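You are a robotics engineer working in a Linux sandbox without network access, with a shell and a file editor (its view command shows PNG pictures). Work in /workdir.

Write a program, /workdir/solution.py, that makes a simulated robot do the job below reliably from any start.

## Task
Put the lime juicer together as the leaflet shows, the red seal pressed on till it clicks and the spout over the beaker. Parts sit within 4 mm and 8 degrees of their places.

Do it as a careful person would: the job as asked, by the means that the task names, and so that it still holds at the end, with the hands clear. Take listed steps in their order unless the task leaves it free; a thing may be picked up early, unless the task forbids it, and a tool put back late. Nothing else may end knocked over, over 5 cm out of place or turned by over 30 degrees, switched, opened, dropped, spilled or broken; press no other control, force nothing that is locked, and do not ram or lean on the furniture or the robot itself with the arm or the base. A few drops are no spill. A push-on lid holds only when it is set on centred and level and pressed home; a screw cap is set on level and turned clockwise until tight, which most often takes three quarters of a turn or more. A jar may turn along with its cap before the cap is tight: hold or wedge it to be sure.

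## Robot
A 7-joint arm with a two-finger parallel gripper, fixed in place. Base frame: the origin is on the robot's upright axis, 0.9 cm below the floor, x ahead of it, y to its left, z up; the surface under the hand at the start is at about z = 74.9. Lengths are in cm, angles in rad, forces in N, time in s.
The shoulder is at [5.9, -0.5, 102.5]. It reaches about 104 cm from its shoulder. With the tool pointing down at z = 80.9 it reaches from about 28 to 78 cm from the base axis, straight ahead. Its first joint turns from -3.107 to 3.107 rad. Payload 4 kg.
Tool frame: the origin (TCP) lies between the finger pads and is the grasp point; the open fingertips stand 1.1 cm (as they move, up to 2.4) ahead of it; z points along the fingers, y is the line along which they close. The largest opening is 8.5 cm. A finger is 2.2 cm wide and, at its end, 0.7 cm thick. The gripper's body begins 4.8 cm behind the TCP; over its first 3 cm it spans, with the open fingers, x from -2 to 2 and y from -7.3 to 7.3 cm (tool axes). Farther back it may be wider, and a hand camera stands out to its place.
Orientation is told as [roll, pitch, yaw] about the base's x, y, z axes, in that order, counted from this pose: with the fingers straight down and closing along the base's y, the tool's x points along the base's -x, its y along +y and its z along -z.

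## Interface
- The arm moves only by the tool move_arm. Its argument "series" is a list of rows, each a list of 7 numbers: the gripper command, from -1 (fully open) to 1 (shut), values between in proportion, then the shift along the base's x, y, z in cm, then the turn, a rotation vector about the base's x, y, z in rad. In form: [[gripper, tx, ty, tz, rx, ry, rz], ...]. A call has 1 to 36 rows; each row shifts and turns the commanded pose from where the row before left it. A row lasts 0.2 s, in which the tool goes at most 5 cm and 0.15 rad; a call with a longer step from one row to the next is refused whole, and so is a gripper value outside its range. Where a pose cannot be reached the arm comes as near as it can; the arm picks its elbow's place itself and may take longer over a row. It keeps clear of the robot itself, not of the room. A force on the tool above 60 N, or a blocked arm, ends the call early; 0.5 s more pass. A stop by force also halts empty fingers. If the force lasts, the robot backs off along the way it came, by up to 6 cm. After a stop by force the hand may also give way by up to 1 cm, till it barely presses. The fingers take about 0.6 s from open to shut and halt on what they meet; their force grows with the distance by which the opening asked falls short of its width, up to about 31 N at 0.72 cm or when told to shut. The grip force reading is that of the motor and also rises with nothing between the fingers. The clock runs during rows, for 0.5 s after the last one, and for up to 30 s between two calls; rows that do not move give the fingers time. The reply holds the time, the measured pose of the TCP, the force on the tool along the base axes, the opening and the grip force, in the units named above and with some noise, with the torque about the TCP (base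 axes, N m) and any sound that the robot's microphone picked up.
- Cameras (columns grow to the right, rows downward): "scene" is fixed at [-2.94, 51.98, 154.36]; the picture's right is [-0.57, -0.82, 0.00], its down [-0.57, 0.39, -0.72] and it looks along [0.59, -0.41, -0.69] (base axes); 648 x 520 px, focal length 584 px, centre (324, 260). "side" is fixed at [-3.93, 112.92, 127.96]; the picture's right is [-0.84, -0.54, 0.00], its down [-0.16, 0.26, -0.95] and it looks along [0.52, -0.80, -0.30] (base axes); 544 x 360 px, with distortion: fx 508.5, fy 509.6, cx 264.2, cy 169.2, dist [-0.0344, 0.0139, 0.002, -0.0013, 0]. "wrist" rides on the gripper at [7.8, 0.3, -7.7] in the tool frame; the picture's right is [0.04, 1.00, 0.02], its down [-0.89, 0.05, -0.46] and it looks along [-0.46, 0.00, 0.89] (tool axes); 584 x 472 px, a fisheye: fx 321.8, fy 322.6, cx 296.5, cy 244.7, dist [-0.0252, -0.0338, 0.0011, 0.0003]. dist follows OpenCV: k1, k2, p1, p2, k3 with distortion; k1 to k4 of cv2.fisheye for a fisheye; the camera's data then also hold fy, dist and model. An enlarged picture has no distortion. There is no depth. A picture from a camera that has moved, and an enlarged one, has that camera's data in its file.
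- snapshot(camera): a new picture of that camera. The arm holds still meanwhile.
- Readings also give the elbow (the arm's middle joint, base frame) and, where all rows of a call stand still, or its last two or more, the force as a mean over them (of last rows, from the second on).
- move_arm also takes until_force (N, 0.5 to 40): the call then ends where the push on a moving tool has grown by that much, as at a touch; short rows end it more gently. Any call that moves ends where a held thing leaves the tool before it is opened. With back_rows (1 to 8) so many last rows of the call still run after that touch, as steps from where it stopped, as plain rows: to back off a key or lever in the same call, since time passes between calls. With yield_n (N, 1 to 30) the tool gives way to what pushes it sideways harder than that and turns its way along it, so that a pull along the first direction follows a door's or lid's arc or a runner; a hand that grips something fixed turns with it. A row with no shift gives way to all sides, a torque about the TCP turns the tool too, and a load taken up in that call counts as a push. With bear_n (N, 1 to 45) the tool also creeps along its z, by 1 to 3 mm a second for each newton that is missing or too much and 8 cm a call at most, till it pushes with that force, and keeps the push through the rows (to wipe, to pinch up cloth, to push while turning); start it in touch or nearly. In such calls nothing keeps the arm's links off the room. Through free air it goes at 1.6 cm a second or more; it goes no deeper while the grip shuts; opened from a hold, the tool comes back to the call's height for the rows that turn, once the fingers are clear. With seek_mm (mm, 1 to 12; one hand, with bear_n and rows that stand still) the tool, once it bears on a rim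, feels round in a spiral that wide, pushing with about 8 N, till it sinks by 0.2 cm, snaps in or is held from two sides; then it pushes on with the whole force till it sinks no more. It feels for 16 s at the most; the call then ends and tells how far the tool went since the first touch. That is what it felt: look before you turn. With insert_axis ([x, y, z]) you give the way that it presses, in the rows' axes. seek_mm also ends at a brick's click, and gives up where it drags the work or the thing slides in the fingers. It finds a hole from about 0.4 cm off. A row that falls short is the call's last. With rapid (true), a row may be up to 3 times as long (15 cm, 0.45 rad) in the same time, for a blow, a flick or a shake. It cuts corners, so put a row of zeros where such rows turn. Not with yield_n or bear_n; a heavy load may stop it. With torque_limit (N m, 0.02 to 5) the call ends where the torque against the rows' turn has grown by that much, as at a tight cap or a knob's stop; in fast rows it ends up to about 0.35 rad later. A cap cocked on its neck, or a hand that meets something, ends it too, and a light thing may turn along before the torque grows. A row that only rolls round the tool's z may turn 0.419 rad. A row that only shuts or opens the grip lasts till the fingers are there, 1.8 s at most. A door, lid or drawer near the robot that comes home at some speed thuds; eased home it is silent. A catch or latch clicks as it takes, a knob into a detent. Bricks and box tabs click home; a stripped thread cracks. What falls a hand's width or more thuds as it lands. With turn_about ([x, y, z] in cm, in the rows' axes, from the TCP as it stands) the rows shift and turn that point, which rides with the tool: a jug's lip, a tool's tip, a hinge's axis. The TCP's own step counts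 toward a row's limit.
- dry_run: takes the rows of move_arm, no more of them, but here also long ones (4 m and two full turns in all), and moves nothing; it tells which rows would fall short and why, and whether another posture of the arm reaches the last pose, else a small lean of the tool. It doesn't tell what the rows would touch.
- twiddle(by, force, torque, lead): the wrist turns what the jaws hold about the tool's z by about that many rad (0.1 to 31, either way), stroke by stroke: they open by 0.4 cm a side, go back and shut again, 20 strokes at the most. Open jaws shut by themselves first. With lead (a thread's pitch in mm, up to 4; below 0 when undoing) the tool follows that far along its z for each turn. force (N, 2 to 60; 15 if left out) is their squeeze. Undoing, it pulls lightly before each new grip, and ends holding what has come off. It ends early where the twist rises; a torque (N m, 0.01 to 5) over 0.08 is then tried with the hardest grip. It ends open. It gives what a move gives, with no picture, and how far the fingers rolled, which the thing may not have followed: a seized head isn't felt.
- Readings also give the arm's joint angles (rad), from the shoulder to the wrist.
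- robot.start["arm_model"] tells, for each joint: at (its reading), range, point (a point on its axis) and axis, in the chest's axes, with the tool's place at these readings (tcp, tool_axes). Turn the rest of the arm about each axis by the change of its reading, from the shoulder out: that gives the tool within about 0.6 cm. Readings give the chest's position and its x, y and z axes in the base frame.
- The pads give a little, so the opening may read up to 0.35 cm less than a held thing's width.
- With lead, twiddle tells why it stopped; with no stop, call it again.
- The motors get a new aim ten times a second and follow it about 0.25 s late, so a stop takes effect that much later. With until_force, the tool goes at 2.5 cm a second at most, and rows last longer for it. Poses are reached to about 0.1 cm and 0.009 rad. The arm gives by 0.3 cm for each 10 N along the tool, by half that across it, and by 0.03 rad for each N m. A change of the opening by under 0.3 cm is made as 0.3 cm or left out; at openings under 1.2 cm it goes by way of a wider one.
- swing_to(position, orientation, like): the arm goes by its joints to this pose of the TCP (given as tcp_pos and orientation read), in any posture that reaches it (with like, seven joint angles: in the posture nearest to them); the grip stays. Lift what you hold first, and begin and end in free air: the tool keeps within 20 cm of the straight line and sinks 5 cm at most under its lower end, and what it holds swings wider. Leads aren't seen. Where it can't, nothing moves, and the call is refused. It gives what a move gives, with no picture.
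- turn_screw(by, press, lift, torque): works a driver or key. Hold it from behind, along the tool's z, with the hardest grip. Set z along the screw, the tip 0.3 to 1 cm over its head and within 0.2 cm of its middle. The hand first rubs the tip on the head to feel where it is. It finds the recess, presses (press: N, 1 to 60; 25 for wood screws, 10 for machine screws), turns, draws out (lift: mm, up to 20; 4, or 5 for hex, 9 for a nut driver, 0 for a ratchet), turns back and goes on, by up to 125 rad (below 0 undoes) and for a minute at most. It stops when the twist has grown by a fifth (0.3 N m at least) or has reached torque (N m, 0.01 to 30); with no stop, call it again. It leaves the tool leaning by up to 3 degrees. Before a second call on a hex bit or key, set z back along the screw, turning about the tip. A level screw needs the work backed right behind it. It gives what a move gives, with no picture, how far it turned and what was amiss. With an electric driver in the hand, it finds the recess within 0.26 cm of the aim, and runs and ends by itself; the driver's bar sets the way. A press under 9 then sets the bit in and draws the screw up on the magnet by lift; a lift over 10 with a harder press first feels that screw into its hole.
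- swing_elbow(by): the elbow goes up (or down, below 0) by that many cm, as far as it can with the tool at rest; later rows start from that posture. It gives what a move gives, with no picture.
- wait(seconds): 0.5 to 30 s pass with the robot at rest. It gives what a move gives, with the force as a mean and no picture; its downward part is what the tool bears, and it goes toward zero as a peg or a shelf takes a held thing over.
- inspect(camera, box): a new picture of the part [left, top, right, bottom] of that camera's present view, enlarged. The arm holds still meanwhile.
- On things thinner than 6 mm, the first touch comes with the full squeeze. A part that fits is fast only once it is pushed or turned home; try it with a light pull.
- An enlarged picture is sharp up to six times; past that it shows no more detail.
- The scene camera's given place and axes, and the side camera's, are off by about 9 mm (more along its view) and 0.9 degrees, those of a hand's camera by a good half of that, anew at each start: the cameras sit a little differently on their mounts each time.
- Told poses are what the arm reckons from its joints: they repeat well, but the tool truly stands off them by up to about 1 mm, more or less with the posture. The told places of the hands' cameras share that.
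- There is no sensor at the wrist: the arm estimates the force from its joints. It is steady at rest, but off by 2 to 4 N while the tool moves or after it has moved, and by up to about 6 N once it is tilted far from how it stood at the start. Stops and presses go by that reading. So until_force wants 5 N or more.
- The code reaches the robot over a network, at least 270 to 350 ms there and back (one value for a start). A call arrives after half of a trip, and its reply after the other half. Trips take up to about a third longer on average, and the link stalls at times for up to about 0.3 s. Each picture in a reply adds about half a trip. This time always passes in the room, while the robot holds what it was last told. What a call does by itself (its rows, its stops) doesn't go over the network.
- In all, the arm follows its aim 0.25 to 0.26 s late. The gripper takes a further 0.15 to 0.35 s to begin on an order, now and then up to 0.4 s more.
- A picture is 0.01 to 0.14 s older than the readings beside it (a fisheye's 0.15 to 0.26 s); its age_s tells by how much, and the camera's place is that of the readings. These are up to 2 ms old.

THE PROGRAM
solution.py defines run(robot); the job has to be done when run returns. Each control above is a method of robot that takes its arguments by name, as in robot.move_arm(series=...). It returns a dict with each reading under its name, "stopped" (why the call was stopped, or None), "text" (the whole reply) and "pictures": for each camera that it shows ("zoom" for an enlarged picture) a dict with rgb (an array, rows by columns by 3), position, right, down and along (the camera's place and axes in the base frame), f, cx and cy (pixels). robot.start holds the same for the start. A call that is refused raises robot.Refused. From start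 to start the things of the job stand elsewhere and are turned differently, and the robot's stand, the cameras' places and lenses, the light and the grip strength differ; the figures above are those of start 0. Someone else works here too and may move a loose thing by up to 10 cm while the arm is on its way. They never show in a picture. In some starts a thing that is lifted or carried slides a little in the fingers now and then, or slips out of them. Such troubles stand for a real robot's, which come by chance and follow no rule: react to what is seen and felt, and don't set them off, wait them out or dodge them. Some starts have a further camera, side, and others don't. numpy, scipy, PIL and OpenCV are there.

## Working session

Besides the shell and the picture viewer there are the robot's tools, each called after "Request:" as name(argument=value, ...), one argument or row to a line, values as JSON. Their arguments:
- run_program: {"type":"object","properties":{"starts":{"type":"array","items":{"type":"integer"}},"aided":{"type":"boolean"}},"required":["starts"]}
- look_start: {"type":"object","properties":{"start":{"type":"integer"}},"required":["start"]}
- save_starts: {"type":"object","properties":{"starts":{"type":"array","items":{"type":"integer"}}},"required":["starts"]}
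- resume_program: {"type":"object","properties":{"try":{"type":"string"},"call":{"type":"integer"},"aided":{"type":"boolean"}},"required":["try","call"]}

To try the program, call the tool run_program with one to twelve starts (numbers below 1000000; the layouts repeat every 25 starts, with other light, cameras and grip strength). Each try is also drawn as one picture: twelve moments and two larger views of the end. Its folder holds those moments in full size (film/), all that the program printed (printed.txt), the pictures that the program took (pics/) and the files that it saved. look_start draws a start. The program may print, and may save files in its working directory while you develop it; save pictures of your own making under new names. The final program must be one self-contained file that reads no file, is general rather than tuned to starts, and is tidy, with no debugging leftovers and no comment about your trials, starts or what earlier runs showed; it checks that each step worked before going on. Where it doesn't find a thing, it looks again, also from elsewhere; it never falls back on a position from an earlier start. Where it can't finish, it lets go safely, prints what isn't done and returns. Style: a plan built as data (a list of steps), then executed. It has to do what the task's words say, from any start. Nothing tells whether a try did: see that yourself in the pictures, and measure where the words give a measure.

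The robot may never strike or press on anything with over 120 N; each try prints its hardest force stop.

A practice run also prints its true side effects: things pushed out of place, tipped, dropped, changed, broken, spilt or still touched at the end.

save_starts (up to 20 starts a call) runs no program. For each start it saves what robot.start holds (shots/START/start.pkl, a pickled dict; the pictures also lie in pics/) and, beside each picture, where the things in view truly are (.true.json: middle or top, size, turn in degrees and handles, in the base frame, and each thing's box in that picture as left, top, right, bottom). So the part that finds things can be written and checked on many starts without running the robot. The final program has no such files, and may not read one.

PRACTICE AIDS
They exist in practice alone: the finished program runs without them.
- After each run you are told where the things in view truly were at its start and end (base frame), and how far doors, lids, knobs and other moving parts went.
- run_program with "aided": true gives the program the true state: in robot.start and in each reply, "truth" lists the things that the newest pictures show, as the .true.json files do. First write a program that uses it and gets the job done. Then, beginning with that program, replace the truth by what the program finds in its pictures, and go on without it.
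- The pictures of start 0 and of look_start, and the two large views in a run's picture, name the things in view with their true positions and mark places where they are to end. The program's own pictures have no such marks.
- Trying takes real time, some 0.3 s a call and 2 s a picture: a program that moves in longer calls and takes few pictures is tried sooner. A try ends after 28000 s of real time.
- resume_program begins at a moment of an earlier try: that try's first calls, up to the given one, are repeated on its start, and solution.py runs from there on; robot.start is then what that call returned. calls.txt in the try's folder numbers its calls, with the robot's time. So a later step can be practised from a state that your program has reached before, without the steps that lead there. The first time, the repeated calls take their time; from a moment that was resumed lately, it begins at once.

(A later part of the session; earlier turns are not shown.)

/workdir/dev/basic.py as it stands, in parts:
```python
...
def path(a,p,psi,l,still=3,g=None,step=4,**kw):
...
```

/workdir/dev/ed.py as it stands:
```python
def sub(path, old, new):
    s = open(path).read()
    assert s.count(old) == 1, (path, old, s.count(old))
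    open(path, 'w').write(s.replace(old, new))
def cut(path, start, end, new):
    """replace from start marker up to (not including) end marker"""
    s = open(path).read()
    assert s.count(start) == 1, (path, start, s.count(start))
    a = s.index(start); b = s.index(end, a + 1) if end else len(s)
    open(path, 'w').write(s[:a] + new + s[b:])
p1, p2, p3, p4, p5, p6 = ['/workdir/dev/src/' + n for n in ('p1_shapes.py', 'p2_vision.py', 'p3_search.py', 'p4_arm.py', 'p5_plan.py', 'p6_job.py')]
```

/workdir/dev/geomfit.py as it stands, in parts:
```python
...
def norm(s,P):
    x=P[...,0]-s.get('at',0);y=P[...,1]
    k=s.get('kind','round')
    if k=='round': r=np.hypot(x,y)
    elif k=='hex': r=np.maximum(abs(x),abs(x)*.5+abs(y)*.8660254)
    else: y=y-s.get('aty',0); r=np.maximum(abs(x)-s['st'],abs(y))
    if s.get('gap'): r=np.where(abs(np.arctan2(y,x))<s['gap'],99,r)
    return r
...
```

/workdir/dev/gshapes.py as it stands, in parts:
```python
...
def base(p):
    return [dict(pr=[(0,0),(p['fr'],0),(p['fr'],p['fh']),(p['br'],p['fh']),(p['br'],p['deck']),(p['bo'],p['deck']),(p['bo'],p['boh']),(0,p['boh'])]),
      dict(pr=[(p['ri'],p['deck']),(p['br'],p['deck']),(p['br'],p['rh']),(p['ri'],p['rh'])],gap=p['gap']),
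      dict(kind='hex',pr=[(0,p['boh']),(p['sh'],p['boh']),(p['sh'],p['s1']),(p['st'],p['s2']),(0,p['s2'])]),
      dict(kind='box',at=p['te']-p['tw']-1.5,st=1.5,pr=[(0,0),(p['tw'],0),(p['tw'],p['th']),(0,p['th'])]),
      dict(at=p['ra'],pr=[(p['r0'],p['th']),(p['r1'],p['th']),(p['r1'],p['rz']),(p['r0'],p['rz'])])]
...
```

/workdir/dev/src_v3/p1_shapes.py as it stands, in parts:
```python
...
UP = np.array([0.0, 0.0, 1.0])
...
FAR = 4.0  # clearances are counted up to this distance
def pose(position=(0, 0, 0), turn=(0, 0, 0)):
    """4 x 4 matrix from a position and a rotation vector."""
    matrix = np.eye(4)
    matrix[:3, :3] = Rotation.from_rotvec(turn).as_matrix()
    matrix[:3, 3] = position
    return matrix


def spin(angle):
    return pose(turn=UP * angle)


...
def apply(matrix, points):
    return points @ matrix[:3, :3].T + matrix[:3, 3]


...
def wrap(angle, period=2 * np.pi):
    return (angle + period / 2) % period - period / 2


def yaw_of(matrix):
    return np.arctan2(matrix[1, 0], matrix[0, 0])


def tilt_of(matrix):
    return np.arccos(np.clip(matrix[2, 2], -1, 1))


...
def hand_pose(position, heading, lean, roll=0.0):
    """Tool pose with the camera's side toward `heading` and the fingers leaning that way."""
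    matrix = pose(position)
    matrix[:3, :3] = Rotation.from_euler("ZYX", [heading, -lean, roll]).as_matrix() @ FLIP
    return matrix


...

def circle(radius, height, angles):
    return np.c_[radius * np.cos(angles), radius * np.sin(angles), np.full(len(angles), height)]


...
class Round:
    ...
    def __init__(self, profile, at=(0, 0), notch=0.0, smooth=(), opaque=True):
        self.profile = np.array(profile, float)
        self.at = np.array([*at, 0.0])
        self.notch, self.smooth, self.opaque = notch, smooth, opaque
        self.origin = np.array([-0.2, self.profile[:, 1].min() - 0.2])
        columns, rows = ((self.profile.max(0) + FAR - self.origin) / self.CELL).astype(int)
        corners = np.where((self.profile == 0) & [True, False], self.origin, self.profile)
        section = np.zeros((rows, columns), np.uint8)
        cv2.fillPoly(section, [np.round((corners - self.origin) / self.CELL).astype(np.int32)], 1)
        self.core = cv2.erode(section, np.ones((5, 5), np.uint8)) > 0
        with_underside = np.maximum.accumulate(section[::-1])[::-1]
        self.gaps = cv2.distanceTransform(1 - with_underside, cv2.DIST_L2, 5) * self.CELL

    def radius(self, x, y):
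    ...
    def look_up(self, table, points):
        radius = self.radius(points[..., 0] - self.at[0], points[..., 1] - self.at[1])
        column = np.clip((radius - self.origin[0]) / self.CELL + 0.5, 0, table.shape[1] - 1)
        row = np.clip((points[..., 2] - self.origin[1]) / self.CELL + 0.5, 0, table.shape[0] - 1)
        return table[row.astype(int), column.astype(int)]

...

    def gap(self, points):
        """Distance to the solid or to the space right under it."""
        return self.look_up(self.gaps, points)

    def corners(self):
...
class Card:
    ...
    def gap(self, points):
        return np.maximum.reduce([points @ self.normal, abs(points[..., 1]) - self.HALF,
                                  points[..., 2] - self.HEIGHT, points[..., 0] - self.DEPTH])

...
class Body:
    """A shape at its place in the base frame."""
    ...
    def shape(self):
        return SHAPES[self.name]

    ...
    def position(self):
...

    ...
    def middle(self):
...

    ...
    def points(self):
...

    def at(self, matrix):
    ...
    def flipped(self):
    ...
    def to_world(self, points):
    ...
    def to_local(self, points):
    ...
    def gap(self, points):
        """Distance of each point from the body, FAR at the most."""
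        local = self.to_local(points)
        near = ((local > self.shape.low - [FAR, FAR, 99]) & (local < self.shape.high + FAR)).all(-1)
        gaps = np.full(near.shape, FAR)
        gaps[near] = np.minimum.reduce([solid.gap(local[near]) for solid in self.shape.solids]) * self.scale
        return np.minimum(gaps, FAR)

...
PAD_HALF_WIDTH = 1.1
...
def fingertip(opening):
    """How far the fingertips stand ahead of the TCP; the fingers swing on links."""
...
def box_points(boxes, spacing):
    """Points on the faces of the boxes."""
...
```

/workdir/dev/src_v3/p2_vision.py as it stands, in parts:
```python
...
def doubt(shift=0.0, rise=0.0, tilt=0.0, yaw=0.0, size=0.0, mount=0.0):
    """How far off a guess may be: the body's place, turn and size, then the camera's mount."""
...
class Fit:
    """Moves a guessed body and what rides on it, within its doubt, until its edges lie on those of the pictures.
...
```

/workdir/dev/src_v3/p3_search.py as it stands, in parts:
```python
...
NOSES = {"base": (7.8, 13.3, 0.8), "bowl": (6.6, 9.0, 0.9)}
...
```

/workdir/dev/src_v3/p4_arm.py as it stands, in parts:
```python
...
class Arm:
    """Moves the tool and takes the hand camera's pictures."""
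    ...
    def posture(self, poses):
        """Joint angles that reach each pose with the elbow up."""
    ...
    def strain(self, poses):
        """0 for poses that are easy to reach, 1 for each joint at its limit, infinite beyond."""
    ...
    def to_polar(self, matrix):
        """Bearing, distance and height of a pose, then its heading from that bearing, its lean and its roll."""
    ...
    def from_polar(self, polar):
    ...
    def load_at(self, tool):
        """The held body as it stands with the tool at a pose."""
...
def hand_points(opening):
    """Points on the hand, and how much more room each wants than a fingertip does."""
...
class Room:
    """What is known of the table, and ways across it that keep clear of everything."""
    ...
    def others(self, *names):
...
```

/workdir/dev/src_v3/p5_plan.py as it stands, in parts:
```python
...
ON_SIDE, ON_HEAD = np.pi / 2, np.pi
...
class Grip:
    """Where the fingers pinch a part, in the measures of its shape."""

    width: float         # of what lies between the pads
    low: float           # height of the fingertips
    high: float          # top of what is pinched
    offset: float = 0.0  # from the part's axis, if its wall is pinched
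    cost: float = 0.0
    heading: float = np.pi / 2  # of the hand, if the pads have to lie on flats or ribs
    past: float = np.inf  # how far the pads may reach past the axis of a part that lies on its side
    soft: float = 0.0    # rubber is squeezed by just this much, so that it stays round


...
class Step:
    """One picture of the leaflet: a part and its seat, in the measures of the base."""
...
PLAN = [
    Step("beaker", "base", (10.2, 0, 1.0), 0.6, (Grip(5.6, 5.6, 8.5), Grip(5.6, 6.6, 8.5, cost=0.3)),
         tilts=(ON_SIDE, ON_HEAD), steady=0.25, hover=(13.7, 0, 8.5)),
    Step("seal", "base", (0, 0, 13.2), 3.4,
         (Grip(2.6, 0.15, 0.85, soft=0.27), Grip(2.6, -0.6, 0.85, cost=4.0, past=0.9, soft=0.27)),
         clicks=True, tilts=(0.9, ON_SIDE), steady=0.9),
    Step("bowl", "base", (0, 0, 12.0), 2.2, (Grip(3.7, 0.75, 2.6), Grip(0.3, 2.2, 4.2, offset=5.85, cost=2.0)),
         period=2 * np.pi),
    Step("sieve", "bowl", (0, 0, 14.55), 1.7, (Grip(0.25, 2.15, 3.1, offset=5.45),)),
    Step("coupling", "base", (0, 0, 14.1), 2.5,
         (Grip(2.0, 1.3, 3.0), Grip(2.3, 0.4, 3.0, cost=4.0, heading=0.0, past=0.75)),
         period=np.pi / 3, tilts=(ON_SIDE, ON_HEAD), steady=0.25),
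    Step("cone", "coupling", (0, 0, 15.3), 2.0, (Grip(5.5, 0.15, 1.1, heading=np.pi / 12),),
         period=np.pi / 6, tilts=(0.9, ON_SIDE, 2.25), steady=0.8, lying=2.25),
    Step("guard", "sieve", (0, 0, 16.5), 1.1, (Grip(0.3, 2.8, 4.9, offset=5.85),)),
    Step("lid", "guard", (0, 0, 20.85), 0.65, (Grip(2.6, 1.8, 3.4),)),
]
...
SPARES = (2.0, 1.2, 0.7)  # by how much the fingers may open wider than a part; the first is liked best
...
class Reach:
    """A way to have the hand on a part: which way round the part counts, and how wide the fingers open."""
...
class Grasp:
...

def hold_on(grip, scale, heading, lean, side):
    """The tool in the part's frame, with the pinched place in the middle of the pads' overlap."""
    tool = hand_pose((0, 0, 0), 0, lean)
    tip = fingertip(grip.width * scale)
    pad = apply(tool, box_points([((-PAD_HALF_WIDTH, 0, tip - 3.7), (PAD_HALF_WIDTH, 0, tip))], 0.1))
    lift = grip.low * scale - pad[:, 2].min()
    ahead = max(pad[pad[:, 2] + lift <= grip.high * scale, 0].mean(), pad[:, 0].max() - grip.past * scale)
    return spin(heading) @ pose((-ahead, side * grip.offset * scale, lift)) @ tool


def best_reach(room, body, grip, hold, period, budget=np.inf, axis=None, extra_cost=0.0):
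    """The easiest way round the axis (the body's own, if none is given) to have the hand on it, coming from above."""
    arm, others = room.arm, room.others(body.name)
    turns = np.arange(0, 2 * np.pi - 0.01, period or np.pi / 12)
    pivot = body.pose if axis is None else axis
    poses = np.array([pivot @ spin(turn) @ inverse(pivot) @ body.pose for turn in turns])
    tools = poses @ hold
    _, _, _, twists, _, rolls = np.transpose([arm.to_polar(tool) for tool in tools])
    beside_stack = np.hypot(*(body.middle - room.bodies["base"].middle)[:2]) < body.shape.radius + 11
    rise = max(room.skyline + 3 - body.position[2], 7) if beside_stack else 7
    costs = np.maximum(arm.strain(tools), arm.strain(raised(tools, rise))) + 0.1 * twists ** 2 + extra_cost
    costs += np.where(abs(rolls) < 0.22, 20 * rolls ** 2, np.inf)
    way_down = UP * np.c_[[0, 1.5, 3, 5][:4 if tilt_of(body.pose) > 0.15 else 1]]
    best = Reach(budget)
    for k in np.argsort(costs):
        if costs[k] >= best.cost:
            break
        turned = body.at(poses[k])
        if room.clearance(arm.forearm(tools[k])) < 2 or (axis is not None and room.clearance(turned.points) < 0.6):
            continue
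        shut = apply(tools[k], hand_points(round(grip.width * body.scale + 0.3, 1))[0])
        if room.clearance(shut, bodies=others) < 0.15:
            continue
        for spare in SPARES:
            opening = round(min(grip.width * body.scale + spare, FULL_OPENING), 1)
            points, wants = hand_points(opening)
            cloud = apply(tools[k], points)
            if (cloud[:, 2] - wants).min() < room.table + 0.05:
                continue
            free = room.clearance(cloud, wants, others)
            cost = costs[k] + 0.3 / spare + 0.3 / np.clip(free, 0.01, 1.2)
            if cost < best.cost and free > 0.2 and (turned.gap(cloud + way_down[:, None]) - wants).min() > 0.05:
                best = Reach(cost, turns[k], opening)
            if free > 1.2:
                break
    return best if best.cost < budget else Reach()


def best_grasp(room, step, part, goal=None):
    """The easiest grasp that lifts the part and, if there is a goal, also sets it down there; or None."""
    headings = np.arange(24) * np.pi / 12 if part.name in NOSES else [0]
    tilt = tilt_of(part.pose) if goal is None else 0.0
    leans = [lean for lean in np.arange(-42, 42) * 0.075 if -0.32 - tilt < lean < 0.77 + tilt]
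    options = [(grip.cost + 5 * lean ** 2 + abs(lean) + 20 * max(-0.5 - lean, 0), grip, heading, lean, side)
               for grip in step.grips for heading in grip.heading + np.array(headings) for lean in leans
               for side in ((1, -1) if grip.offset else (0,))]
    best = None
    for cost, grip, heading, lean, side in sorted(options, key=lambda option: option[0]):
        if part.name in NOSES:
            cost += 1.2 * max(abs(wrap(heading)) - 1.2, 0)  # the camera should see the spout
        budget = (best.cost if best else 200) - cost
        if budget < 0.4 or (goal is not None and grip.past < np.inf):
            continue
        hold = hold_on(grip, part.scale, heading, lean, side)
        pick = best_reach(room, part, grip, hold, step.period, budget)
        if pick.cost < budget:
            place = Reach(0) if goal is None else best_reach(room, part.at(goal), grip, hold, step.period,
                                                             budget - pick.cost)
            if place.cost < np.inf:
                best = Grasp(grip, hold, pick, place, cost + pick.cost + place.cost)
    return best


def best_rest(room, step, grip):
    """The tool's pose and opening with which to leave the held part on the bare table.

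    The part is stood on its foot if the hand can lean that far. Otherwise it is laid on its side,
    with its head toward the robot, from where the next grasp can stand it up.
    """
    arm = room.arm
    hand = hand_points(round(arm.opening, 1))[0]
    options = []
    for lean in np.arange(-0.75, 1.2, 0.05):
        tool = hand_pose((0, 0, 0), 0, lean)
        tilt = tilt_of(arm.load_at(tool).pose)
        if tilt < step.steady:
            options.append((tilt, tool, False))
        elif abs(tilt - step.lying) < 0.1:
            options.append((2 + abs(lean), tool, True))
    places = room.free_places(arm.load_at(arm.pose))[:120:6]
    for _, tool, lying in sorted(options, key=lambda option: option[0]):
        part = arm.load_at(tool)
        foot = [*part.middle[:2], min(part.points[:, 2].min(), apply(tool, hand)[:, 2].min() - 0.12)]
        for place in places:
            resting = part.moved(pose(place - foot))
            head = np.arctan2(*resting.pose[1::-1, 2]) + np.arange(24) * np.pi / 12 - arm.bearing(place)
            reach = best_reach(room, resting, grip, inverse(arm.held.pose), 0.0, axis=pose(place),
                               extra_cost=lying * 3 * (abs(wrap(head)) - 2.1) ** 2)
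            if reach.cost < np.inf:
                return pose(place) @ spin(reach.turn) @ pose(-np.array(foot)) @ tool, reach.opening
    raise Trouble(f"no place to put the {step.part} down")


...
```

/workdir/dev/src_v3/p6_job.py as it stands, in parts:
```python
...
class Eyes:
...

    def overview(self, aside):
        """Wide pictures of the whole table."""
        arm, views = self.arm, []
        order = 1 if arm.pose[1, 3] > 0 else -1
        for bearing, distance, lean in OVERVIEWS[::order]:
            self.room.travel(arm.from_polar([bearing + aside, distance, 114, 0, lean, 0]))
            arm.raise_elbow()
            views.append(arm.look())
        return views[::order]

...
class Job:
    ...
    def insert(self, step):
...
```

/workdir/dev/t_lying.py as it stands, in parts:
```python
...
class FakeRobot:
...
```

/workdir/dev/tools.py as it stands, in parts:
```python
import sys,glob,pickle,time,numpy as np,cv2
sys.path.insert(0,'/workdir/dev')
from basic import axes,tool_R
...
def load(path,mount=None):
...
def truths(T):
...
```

```bash
cd /workdir && cat > dev/t_audit.py <<'E'
import sys; sys.path.insert(0,'/workdir/dev')
from tools import *
from collections import defaultdict
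R=defaultdict(list)
for p in sorted(glob.glob('/workdir/runs/022*/log.pkl')+glob.glob('/workdir/runs/020*/log.pkl')+glob.glob('/workdir/runs/019*/log.pkl')):
    L=pickle.load(open(p,'rb')); idx=[i for i,l in enumerate(L['views']) if l['tag']=='overview'][::5]
    if len(idx)<2: continue
    V,L=load(p,L['views'][-1]['mount']); done=set()
    for i in idx[1:]:
        T=truths(V[i+4].truth); base=Fit(T['base'],V[i:i+5],doubt(.05,.05,yaw=.01)).body
        seat={s.part:Body(s.part,pose(base.to_world(np.array(s.seat)),UP*yaw_of(base.pose)),base.scale) for s in PLAN}
        on=tuple(n for n in seat if np.linalg.norm(T[n].position-seat[n].position)<.6)
        if on in done: continue
        done.add(on)
        for n in seat:
            k=list(seat).index(n)
            if n in on or n=='beaker' or list(seat)[k-1] in on:
                f=Fit(T[n] if n in on else seat[n],V[i:i+5],doubt(.08,.05,.01,.02),[base]+[seat[m] for m in on if m!=n])
                R[n,n in on].append('%.2f/%d'%(f.match,f.seen))
for k in sorted(R): print(k,*sorted(R[k]))
E
time python dev/t_audit.py
```

```text
('beaker', False) 0.28/357 0.28/467 0.31/368 0.33/358 0.33/374 0.34/244 0.34/256 0.34/260 0.35/261 0.35/276 0.36/408 0.37/465
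('beaker', True) 0.67/420 0.68/410 0.68/411 0.68/421 0.69/442 0.69/552 0.70/411 0.70/463 0.70/552 0.70/555 0.70/589 0.71/278 0.71/514 0.73/369 0.74/434 0.75/369 0.75/439 0.76/389 0.76/408 0.77/385 0.77/391 0.77/429 0.78/385 0.78/413 0.79/280 0.79/280 0.79/354 0.79/371 0.79/430 0.80/282 0.81/320 0.81/397 0.83/415
('bowl', False) 0.30/1051 0.34/1162 0.35/1231 0.39/1159 0.40/1199 0.40/803 0.40/804 0.43/1241
('bowl', True) 0.62/1182 0.64/556 0.64/557 0.67/561 0.68/1145 0.73/584 0.73/807 0.74/1152 0.74/430 0.75/1240 0.75/421 0.75/906 0.76/1357 0.77/653 0.78/406 0.79/414 0.79/554 0.80/371 0.80/390 0.80/583 0.80/644 0.80/669 0.82/826 0.83/677
('cone', False) 0.24/524 0.25/654 0.26/408 0.28/598
('cone', True) 0.52/442 0.56/437 0.58/401 0.64/490 0.67/658 0.71/401 0.74/444 0.77/489 0.79/652
('coupling', False) 0.51/208 0.55/377 0.58/385 0.62/323
('coupling', True) 0.00/0 0.00/0 0.00/0 0.00/0 0.00/0 0.00/0 0.00/0 0.00/0 0.00/0 0.74/316 0.76/203 0.80/393 0.82/379
('guard', False) 0.42/534 0.43/606 0.44/796 0.46/645
('guard', True) 0.64/583 0.64/604 0.71/512 0.74/636 0.76/804
('lid', False) 0.37/383 0.42/425 0.43/367 0.43/425 0.44/594
('seal', False) 0.57/211 0.58/138 0.59/256 0.60/210 0.61/204 0.61/253 0.62/258
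('seal', True) 0.00/0 0.00/0 0.00/0 0.00/0 0.00/0 0.00/0 0.00/0 0.00/0 0.00/0 0.68/136 0.69/89 0.72/200 0.72/62 0.72/72 0.75/176 0.75/187 0.75/62 0.76/151 0.76/32 0.77/107 0.77/151 0.77/152 0.77/256 0.77/92 0.78/116 0.78/193 0.78/213 0.81/253 0.82/154 0.82/256 0.84/172 0.85/187
('sieve', False) 0.38/790 0.47/785 0.48/671 0.49/696 0.50/978 0.53/1068 0.55/1044
('sieve', True) 0.52/591 0.54/627 0.61/672 0.64/560 0.64/840 0.67/850 0.69/661 0.69/679 0.70/1044 0.70/615 0.71/981 0.72/1067 0.74/558 0.74/671 0.74/947 0.76/835 0.78/938
real	1m54.222s
user	1m52.898s
sys	0m1.897s
```

```bash
cd /workdir && grep -h 'FIT base survey' runs/01[6-9]*/debug.txt runs/02*/debug.txt | sed 's/.* m \([0-9.]*\).*/\1/' | sort | uniq -c | tr '\n' ' ' | sed 's/  */ /g'; echo; grep -H 'TROUBLE' runs/01[5-9]*/debug.txt runs/02*/debug.txt | grep -v slipped | sed 's/runs.//; s/.debug.txt:!! TROUBLE//' | uniq -c
```

```text
 1 0.56 3 0.58 5 0.59 6 0.60 11 0.61 6 0.62 4 0.63 5 0.64 5 0.65 13 0.66 11 0.67 9 0.68 11 0.69 15 0.70 17 0.71 21 0.72 14 0.73 10 0.74 1 0.75 1 0.76 
      1 015_start104 stopped in row 4: the held thing left the tool; the commanded pose is now the measured one
      1 015_start104 stopped in row 8: the held thing left the tool; the commanded pose is now the measured one
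      1 015_start104 the base is not where it was
      5 015_start104 the lid is not found
      1 015_start106 the seal does not click
      5 015_start106 the seal is not found
      1 015_start117 the base is not where it was
      1 015_start117 stopped in row 6: the held thing left the tool; the commanded pose is now the measured one
      4 015_start117 the beaker is not found
      1 016_start101 the bowl is not where it was
      5 016_start105 the arm does not reach its goal
      1 016_start108 the sieve is not where it was
      1 016_start109 the sieve does not sit right
      1 017_start111 the sieve is not found
      1 017_start112 the cone is not where it was
      1 017_start119 stopped in row 2: the force on the tool changed by as much as was asked; the commanded pose now lies on the row's line, as far along as the tool got
      1 017_start119 stopped in row 3: the force on the tool changed by as much as was asked; the commanded pose now lies on the row's line, as far along as the tool got
      5 018_start111 the hand cannot get at the coupling
      4 018_start112 the cone is not found
      1 018_start112 the hand cannot get at the cone
      1 018_start114 the beaker is not where it was
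      4 018_start114 the hand cannot get at the beaker
      1 018_start116 the base is not where it was
      5 018_start116 the hand cannot get at the seal
      1 019_start104 no place from which to see the beaker
      1 019_start105 the beaker is not where it was
      1 019_start105 no place from which to see the beaker
      1 019_start111 no place from which to see the beaker
      1 019_start112 no place from which to see the beaker
      3 019_start114 the base is not where it was
      1 019_start115 no place from which to see the beaker
      1 019_start116 no place from which to see the beaker
      1 019_start117 the fingers missed the sieve
      1 019_start117 the sieve is not where it was
      1 019_start117 the fingers missed the sieve
      2 019_start117 the sieve is not where it was
      1 019_start118 no place from which to see the beaker
      1 019_start119 the coupling is not where it was
      1 019_start119 no place from which to see the beaker
      1 019_start120 the seal does not go in
      1 019_start120 no place from which to see the beaker
      1 019_start121 the bowl does not go in
      1 019_start121 the cone is not where it was
      1 019_start121 no place from which to see the beaker
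      3 020_start113 the fingers missed the beaker
      2 020_start113 the beaker is not found
      1 020_start124 the bowl is not where it was
      7 022_start129 the hand cannot get at the cone
      2 022_start131 the bowl is not found
      1 022_start131 the bowl is not where it was
      2 022_start131 the bowl is not found
      1 022_start131 the hand cannot get at the bowl
      1 022_start131 the bowl is not found
      7 022_start132 the fingers missed the lid
```

```bash
cd /workdir && cat > /tmp/e.py <<'E'
import sys; sys.path.insert(0,'/workdir/dev')
from ed import *
# --- gaps with and without the underside
sub(p1, "self.origin = np.array([-0.2, self.profile[:, 1].min() - 0.2])", "self.origin = np.array([-0.2, self.profile[:, 1].min() - FAR])")
sub(p1, "        corners = np.where((self.profile == 0) & [True, False], self.origin, self.profile)\n", "        corners = np.where((self.profile == 0) & [True, False], self.origin, self.profile)\n")
sub(p1, "        self.gaps = cv2.distanceTransform(1 - with_underside, cv2.DIST_L2, 5) * self.CELL\n",
        "        self.gaps = [cv2.distanceTransform(1 - cells, cv2.DIST_L2, 5) * self.CELL for cells in (section, with_underside)]\n")
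sub(p1, '''    def gap(self, points):
        """Distance to the solid or to the space right under it."""
        return self.look_up(self.gaps, points)
''', '''    def gap(self, points, upright):
        """Distance to the solid and, if it is upright, to the space right under it."""
        return self.look_up(self.gaps[upright], points)
''')
sub(p1, '''    def gap(self, points):
        return np.maximum.reduce([points @''', '''    def gap(self, points, upright=True):
        return np.maximum.reduce([points @''')
sub(p1, '''        local = self.to_local(points)
        near = (''', '''        local, upright = self.to_local(points), bool(tilt_of(self.pose) < 1)
        near = (''')
sub(p1, "        gaps[near] = np.minimum.reduce([solid.gap(local[near]) for solid in self.shape.solids]) * self.scale\n",
        "        gaps[near] = np.minimum.reduce([solid.gap(local[near], upright) for solid in self.shape.solids]) * self.scale\n")
sub(p1, '''def circle(radius''', '''def toward(heading):
    return np.array([np.cos(heading), np.sin(heading), 0.0])


def circle(radius''')

# --- plan
sub(p5, "    soft: float = 0.0    # rubber is squeezed by just this much, so that it stays round\n",
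        "    soft: float = 0.0    # rubber is squeezed by just this much, so that it stays round\n"
        "    on_head: bool = False  # a grip for turning the part over; its heights count from the part's head\n")
sub(p5, '''    Step("bowl", "base", (0, 0, 12.0), 2.2, (Grip(3.7, 0.75, 2.6), Grip(0.3, 2.2, 4.2, offset=5.85, cost=2.0)),
         period=2 * np.pi),
    Step("sieve", "bowl", (0, 0, 14.55), 1.7, (Grip(0.25, 2.15, 3.1, offset=5.45),)),
''', '''    Step("bowl", "base", (0, 0, 12.0), 2.2,
         (Grip(3.7, 0.75, 2.6), Grip(0.3, 2.2, 4.2, offset=5.85, cost=2.0),
          Grip(4.85, 3.25, 4.17, offset=3.45, on_head=True)),
         period=2 * np.pi, tilts=(0.75, 1.05, ON_SIDE, 2.7, ON_HEAD), steady=1.28, lying=ON_HEAD),
    Step("sieve", "bowl", (0, 0, 14.55), 1.7,
         (Grip(0.25, 2.15, 3.1, offset=5.45), Grip(3.85, 1.9, 3.1, offset=3.55, on_head=True)),
         tilts=(0.75, 1.05, 2.7, ON_HEAD), steady=1.4, lying=ON_HEAD),
''')
sub(p5, "(Grip(2.6, 1.8, 3.4),)),", "(Grip(2.6, 1.8, 3.4),), tilts=(0.75, 1.05, 2.7, ON_HEAD)),")
cut(p5, "def hold_on(", "def best_reach(", '''def hold_on(part, grip, heading, lean, side):
    """The tool in the part's frame, with the pinched place in the middle of the pads' overlap."""
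    tool, scale = hand_pose((0, 0, 0), 0, lean), part.scale
    tip = fingertip(grip.width * scale)
    pad = apply(tool, box_points([((-PAD_HALF_WIDTH, 0, tip - 3.7), (PAD_HALF_WIDTH, 0, tip))], 0.1))
    lift = grip.low * scale - pad[:, 2].min()
    ahead = max(pad[pad[:, 2] + lift <= grip.high * scale, 0].mean(), pad[:, 0].max() - grip.past * scale)
    frame = inverse(part.pose) @ part.flipped().pose if grip.on_head else pose()
    return frame @ spin(heading) @ pose((-ahead, side * grip.offset * scale, lift)) @ tool


''')
cut(p5, "def best_grasp(", "def best_rest(", '''def best_grasp(room, step, part, goal=None):
    """The easiest grasp that lifts the part and, if there is a goal, also sets it down there; or None."""
    headings = np.arange(24) * np.pi / 12 if part.name in NOSES else np.zeros(1)
    tilt = tilt_of(part.pose) if goal is None else 0.0
    grips, liked = [grip for grip in step.grips if not grip.on_head], 0.0
    leans = [lean for lean in np.arange(-42, 42) * 0.075 if -0.32 - tilt < lean < 0.77 + tilt]
    if tilt > 2.3 and step.grips[-1].on_head:
        grips, liked, leans = step.grips[-1:], 1.1, np.arange(0.5, 1.11, 0.075)
    options = [(grip.cost + 5 * (lean - liked) ** 2 + abs(lean - liked), grip, heading, lean, side)
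               for grip in grips for heading in grip.heading + headings for lean in leans
               for side in ((1, -1) if grip.offset else (0,))]
    best = None
    for cost, grip, heading, lean, side in sorted(options, key=lambda option: option[0]):
        if part.name in NOSES:
            cost += 1.2 * max(abs(wrap(heading)) - 1.2, 0)  # the camera should see the spout
        budget = (best.cost if best else 200) - cost
        if budget < 0.4 or (goal is not None and grip.past < np.inf):
            continue
        hold = hold_on(part, grip, heading, lean, side)
        pick = best_reach(room, part, grip, hold, step.period, budget)
        if pick.cost < budget:
            place = Reach(0) if goal is None else best_reach(room, part.at(goal), grip, hold, step.period,
                                                             budget - pick.cost)
            if place.cost < np.inf:
                best = Grasp(grip, hold, pick, place, cost + pick.cost + place.cost)
    return best


''')
E
python /tmp/e.py && cat > dev/t_flip.py <<'E'
import sys; sys.path.insert(0,'/workdir/dev')
from tools import *
from t_lying import FakeRobot
import json
def scene(n):
    arm=Arm(FakeRobot(n)); room=Room(arm)
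    T={}
    for f in glob.glob('/workdir/shots/%d/**/*.true.json'%n,recursive=True):
        J=json.load(open(f)); J=J['things'] if isinstance(J,dict) else J
        for t in J: T[t['name'].split()[-1]]=t
    room.bodies=truths(T); room.table=room.bodies['base'].position[2]; room.scale=room.bodies['base'].scale
    room.outline=cv2.convexHull(np.float32(np.concatenate([b.points[:,:2] for b in room.others()])))
    return arm,room
if __name__=='__main__':
  for n in range(6):
    for name in ('sieve','bowl'):
        arm,room=scene(n); step=[s for s in PLAN if s.part==name][0]
        if name not in room.bodies: continue
        part=room.bodies[name]=room.bodies[name].flipped(); t=time.time()
        g=best_grasp(room,step,part)
        print(n,name,part.middle.round(0),g and ('cost %.1f'%g.cost,g.pick.opening,arm.to_polar(part.pose@spin(g.pick.turn)@g.hold).round(2)),'%.1fs'%(time.time()-t),end=' ')
        if g:
            arm.held=room.bodies.pop(name).at(inverse(g.hold)); arm.reading=dict(arm.reading,grip_width=g.grip.width*part.scale); t=time.time()
            try:
                r=best_rest(room,step,g.grip); print('rest',arm.to_polar(r[0]).round(2),'tilt %.2f'%tilt_of(arm.load_at(r[0]).pose),r[1],end=' ')
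            except Trouble as e: print(e,end=' ')
        print('%.1fs'%(time.time()-t))
E
sed -i 's/for lean in np.arange(-0.75, 1.2, 0.05):/for lean in np.arange(-1.2, 1.2, 0.05):/' dev/src/p5_plan.py; python dev/t_flip.py
```

```text
0 sieve [ 54. -40.  76.] ('cost 1.0', 5.8, array([-0.72, 65.9 , 78.91,  1.47,  1.02,  0.  ])) 0.1s rest [-0.67 60.15 79.38  1.2   0.95 -0.  ] tilt 3.07 5.8 3.7s
0 bowl [44. 27. 77.] ('cost 1.5', 6.8, array([ 0.6 , 49.66, 80.26,  1.46,  0.95, -0.  ])) 0.2s rest [ 0.66 49.78 80.92  1.18  0.85  0.  ] tilt 3.04 6.8 2.5s
1 sieve [60. 22. 75.] ('cost 1.1', 5.7, array([ 0.41, 61.6 , 77.78, -1.6 ,  1.02,  0.  ])) 0.1s rest [ 0.34 55.72 78.24 -1.38  0.95  0.  ] tilt 3.07 5.7 4.1s
1 bowl [39. 29. 76.] ('cost 2.9', 6.7, array([ 0.77, 46.46, 79.37, -1.1 ,  0.57, -0.  ])) 0.6s rest [ 0.8  46.61 79.83 -1.06  0.5   0.  ] tilt 3.07 6.7 0.2s
2 sieve [44. 11. 75.] ('cost 1.7', 5.7, array([ 0.29, 42.92, 77.07, -1.76,  1.02,  0.  ])) 0.1s rest [ 0.26 48.2  77.53 -1.31  0.95  0.  ] tilt 3.07 5.7 3.9s
2 bowl [ 67. -40.  75.] ('cost 1.9', 6.7, array([-0.62, 74.91, 78.63,  0.64,  0.65, -0.  ])) 0.3s rest [-0.71 72.24 79.24  0.98  0.55  0.  ] tilt 3.04 6.7 0.2s
3 sieve [70. 21. 75.] ('cost 0.9', 5.6, array([ 0.34, 70.22, 77.63, -1.25,  1.02, -0.  ])) 0.0s rest [-0.46 50.23 78.08  1.24  0.95 -0.  ] tilt 3.07 5.6 2.8s
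3 bowl [ 89. -28.  76.] ('cost 2.9', 5.3, array([-0.34, 85.04, 78.74, -0.76,  1.1 ,  0.  ])) 0.2s rest [-0.22 76.75 79.37 -0.82  1.    0.  ] tilt 3.04 5.3 2.1s
4 sieve [ 49. -41.  76.] ('cost 1.0', 5.8, array([-0.79, 62.5 , 78.53,  1.44,  1.02,  0.  ])) 0.1s rest [-0.74 58.44 78.9   1.26  0.95 -0.  ] tilt 3.07 5.8 3.1s
4 bowl [ 68. -49.  77.] ('cost 0.9', 6.8, array([-0.66, 75.68, 79.89,  1.01,  0.95, -0.  ])) 0.1s rest [-0.59 78.56 80.45 -0.98  0.85  0.  ] tilt 3.04 6.8 1.5s
5 sieve [68.  6. 75.] ('cost 1.0', 5.7, array([ 0.12, 65.36, 77.75, -1.37,  1.02,  0.  ])) 0.1s rest [-0.13 47.49 78.2  -1.18  0.95  0.  ] tilt 3.07 5.7 4.4s
5 bowl [ 66. -40.  76.] ('cost 1.9', 6.6, array([-0.63, 73.82, 79.3 ,  0.67,  0.65, -0.  ])) 0.4s rest [-0.62 64.84 79.9  -0.95  0.55  0.  ] tilt 3.04 6.6 0.2s
```

```bash
cd /workdir; cat > /tmp/t.py <<'E'
import sys; sys.path.insert(0,'/workdir/dev')
from t_flip import *
arm,room=scene(0)
print(arm.robot.start['arm_model']['range'])
for lean in (-.8,-1.05):
  for d in (40,52,64,75):
    for h in (1.2,1.6,2.0,2.4,2.8):
        T=arm.from_polar([0,d,80,h,lean,0]); print(lean,d,h,arm.posture(T)[0].round(2),arm.strain(T).round(1))
for name in ('sieve','bowl'):
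    step=[s for s in PLAN if s.part==name][0]; part=room.bodies[name].flipped(); grip=step.grips[-1]
    hold=hold_on(part,grip,np.pi/2,1.0,1); pts,w=hand_points(round(grip.width+.7,1))
    for lean in (-.7,-.8,-.9,-1,-1.1):
        T=hand_pose((0,0,0),0,lean); b=part.at(T@inverse(hold)); print(name,lean,'tilt %.2f'%tilt_of(b.pose),b.points[:,2].min().round(2),(apply(T,pts)[:,2]-w).min().round(2))
E
python /tmp/t.py
```

```text
[[-3.05433, 3.05433], [-2.19911, 2.19911], [-3.05433, 3.05433], [0.03491, 2.53073], [-3.05433, 3.05433], [-2.04204, 2.04204], [-3.05433, 3.05433]]
-0.8 40 1.2 [0.41 0.94 0.   1.58 0.56 1.29 0.44] [0.]
-0.8 40 1.6 [0.51 0.86 0.   1.85 0.82 1.06 0.45] [0.]
-0.8 40 2.0 [0.58 0.79 0.   2.13 1.22 0.86 0.3 ] [0.2]
-0.8 40 2.4 [ 0.57  0.76  0.    2.41  1.86  0.81 -0.04] [inf]
-0.8 40 2.8 [ 0.37  0.82  0.    2.66  2.58  1.07 -0.24] [inf]
-0.8 52 1.2 [0.33 1.14 0.   1.07 0.58 1.53 0.66] [0.]
-0.8 52 1.6 [0.41 1.   0.   1.43 0.79 1.21 0.71] [0.]
-0.8 52 2.0 [0.44 0.88 0.   1.77 1.13 0.91 0.64] [0.1]
-0.8 52 2.4 [0.4  0.8  0.   2.07 1.72 0.72 0.38] [inf]
-0.8 52 2.8 [0.23 0.76 0.   2.29 2.51 0.73 0.07] [inf]
-0.8 64 1.2 [0.28 1.58 0.   0.   0.68 2.01 1.07] [inf]
-0.8 64 1.6 [0.34 1.23 0.   0.85 0.76 1.42 1.  ] [0.]
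-0.8 64 2.0 [0.35 1.04 0.   1.32 1.01 1.01 0.98] [0.]
-0.8 64 2.4 [0.31 0.91 0.   1.67 1.47 0.67 0.82] [0.9]
-0.8 64 2.8 [0.17 0.84 0.   1.9  2.28 0.48 0.43] [inf]
-0.8 75 1.2 [0.24 1.58 0.   0.   0.7  1.99 1.11] [inf]
-0.8 75 1.6 [0.29 1.58 0.   0.   0.78 1.75 1.38] [inf]
-0.8 75 2.0 [0.3  1.27 0.   0.73 0.88 1.18 1.33] [0.]
-0.8 75 2.4 [0.25 1.08 0.   1.22 1.16 0.71 1.27] [0.1]
-0.8 75 2.8 [0.14 0.98 0.   1.49 1.75 0.34 1.04] [inf]
-1.05 40 1.2 [0.47 1.11 0.   1.42 0.62 1.53 0.39] [0.]
-1.05 40 1.6 [0.6  1.02 0.   1.74 0.87 1.28 0.33] [0.]
-1.05 40 2.0 [0.7  0.96 0.   2.08 1.24 1.08 0.12] [0.2]
-1.05 40 2.4 [ 0.73  0.98  0.    2.41  1.81  1.09 -0.28] [inf]
-1.05 40 2.8 [ 0.55  1.19  0.    2.72  2.4   1.59 -0.57] [inf]
-1.05 52 1.2 [0.39 1.31 0.   0.86 0.7  1.78 0.66] [0.2]
-1.05 52 1.6 [0.48 1.14 0.   1.33 0.91 1.42 0.6 ] [0.]
-1.05 52 2.0 [0.54 1.02 0.   1.74 1.26 1.13 0.42] [0.3]
-1.05 52 2.4 [0.51 0.96 0.   2.1  1.84 1.03 0.09] [inf]
-1.05 52 2.8 [ 0.32  0.97  0.    2.38  2.53  1.22 -0.14] [inf]
-1.05 64 1.2 [0.33 1.66 0.   0.   0.88 2.11 1.09] [inf]
-1.05 64 1.6 [0.4  1.37 0.   0.71 0.94 1.6  0.95] [0.]
-1.05 64 2.0 [0.43 1.15 0.   1.31 1.22 1.18 0.75] [0.2]
-1.05 64 2.4 [0.39 1.02 0.   1.73 1.76 0.93 0.44] [inf]
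-1.05 64 2.8 [0.23 0.97 0.   2.01 2.51 0.91 0.11] [inf]
-1.05 75 1.2 [0.29 1.65 0.   0.   0.91 2.08 1.13] [inf]
-1.05 75 1.6 [0.35 1.66 0.   0.   1.01 1.8  1.33] [inf]
-1.05 75 2.0 [0.37 1.36 0.   0.74 1.14 1.27 1.13] [0.1]
-1.05 75 2.4 [0.32 1.15 0.   1.32 1.59 0.86 0.81] [inf]
-1.05 75 2.8 [0.18 1.05 0.   1.63 2.38 0.67 0.36] [inf]
sieve -0.7 tilt 1.44 -6.5 -2.39
sieve -0.8 tilt 1.34 -6.11 -3.19
sieve -0.9 tilt 1.24 -5.74 -4.43
sieve -1 tilt 1.14 -5.41 -5.63
sieve -1.1 tilt 1.04 -5.02 -6.78
bowl -0.7 tilt 1.44 -6.64 -2.25
bowl -0.8 tilt 1.34 -6.39 -3.19
bowl -0.9 tilt 1.24 -6.08 -4.43
bowl -1 tilt 1.14 -5.71 -5.63
bowl -1.1 tilt 1.04 -5.27 -6.78
```

```bash
cd /workdir && cat > /tmp/e.py <<'E'
import sys; sys.path.insert(0,'/workdir/dev')
from ed import *
sub(p5, "    way_down = UP * np.c_[[0, 1.5, 3, 5][:4 if tilt_of(body.pose) > 0.15 else 1]]\n", "    backs = np.array([0, 1.5, 3, 5] if tilt_of(body.pose) > 0.15 else [0])[:, None, None]\n")
sub(p5, "        turned = body.at(poses[k])\n", "        turned = body.at(poses[k])\n        way_out = backs * (-tools[k, :3, 2] if grip.on_head and axis is not None else UP)\n")
sub(p5, "turned.gap(cloud + way_down[:, None])", "turned.gap(cloud + way_out)")
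sub(p5, "        foot = [*part.middle[:2], min(", "        landing = part.middle - grip.on_head * part.shape.radius * part.pose[:3, 2]\n        foot = [*landing[:2], min(")
E
python /tmp/e.py; python dev/t_flip.py;  cat > /tmp/t.py <<'E'
import sys; sys.path.insert(0,'/workdir/dev')
from t_flip import *
for n in (1,5):
  arm,room=scene(n); step=PLAN[2]; part=room.bodies['bowl'].flipped(); grip=step.grips[-1]
  print(room.scale,{k:b.middle[:2].round().tolist() for k,b in room.bodies.items()})
  for lean in (.65,.8,.95,1.1):
    hold=hold_on(part,grip,0,lean,1)
    print(lean,[ (part.gap(apply(part.pose@hold,hand_points(round(grip.width*part.scale+s,1))[0]))-hand_points(round(grip.width*part.scale+s,1))[1]).min().round(2) for s in SPARES])
E
python /tmp/t.py
```

```text
0 sieve [ 54. -40.  76.] ('cost 1.0', 5.8, array([-0.72, 65.9 , 78.91,  1.47,  1.02,  0.  ])) 0.1s rest [-0.69 60.35 80.41  1.48 -0.95 -0.  ] tilt 1.17 5.8 1.4s
0 bowl [44. 27. 77.] ('cost 1.5', 6.8, array([ 0.6 , 49.66, 80.26,  1.46,  0.95, -0.  ])) 0.3s rest [ 0.73 43.33 82.88 -1.52 -1.15 -0.  ] tilt 1.04 6.8 0.5s
1 sieve [60. 22. 75.] ('cost 1.1', 5.7, array([ 0.41, 61.6 , 77.78, -1.6 ,  1.02,  0.  ])) 0.1s rest [ 0.28 48.38 79.22  1.3  -0.95  0.  ] tilt 1.17 5.7 1.6s
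1 bowl [39. 29. 76.] ('cost 2.9', 6.7, array([ 0.77, 46.46, 79.37, -1.1 ,  0.57, -0.  ])) 0.7s rest [ 0.8  46.4  79.83 -1.07  0.5   0.  ] tilt 3.07 6.7 0.2s
2 sieve [44. 11. 75.] ('cost 1.7', 5.7, array([ 0.29, 42.92, 77.07, -1.76,  1.02,  0.  ])) 0.1s rest [ 0.2  40.77 78.49  1.11 -0.95  0.  ] tilt 1.17 5.7 1.5s
2 bowl [ 67. -40.  75.] ('cost 1.9', 6.7, array([-0.62, 74.91, 78.63,  0.64,  0.65, -0.  ])) 0.4s rest [-0.72 71.9  79.24  0.98  0.55  0.  ] tilt 3.04 6.7 0.3s
3 sieve [70. 21. 75.] ('cost 0.9', 5.6, array([ 0.34, 70.22, 77.63, -1.25,  1.02, -0.  ])) 0.1s rest [-0.44 57.75 78.98 -1.92 -0.95  0.  ] tilt 1.17 4.8 1.2s
3 bowl [ 89. -28.  76.] ('cost 2.9', 5.3, array([-0.34, 85.04, 78.74, -0.76,  1.1 ,  0.  ])) 0.2s rest [-0.28 80.98 79.04  2.37 -0.95  0.  ] tilt 1.09 5.3 1.0s
4 sieve [ 49. -41.  76.] ('cost 1.0', 5.8, array([-0.79, 62.5 , 78.53,  1.44,  1.02,  0.  ])) 0.1s rest [-0.67 51.35 79.96 -1.43 -0.95  0.  ] tilt 1.17 5.8 1.3s
4 bowl [ 68. -49.  77.] ('cost 0.9', 6.8, array([-0.66, 75.68, 79.89,  1.01,  0.95, -0.  ])) 0.1s rest [-0.66 73.58 81.18  1.97 -1.05 -0.  ] tilt 1.14 6.8 0.7s
5 sieve [68.  6. 75.] ('cost 1.0', 5.7, array([ 0.12, 65.36, 77.75, -1.37,  1.02,  0.  ])) 0.1s rest [-0.22 40.62 79.12  1.26 -0.95  0.  ] tilt 1.17 5.7 1.7s
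5 bowl [ 66. -40.  76.] ('cost 1.9', 6.6, array([-0.63, 73.82, 79.3 ,  0.67,  0.65, -0.  ])) 0.4s rest [-0.61 64.49 79.9  -0.96  0.55  0.  ] tilt 3.04 6.6 0.2s
0.971153846153846 {'base': [63.0, -1.0], 'beaker': [40.0, -7.0], 'bowl': [39.0, 29.0], 'sieve': [60.0, 22.0], 'coupling': [41.0, 10.0], 'cone': [45.0, 6.0], 'guard': [46.0, -40.0], 'lid': [52.0, -22.0], 'seal': [35.0, -16.0]}
0.65 [np.float64(0.04), np.float64(0.31), np.float64(0.23)]
0.8 [np.float64(0.0), np.float64(0.23), np.float64(0.23)]
0.95 [np.float64(0.02), np.float64(0.23), np.float64(0.23)]
1.1 [np.float64(0.0), np.float64(0.06), np.float64(0.06)]
0.9519230769230769 {'base': [66.0, -14.0], 'beaker': [40.0, -25.0], 'bowl': [66.0, -40.0], 'sieve': [68.0, 6.0], 'coupling': [48.0, -19.0], 'cone': [38.0, -14.0], 'guard': [43.0, -36.0], 'lid': [51.0, 12.0], 'seal': [58.0, -0.0]}
0.65 [np.float64(0.06), np.float64(0.28), np.float64(0.23)]
0.8 [np.float64(0.0), np.float64(0.2), np.float64(0.23)]
0.95 [np.float64(0.0), np.float64(0.21), np.float64(0.23)]
1.1 [np.float64(0.0), np.float64(0.03), np.float64(0.08)]
```

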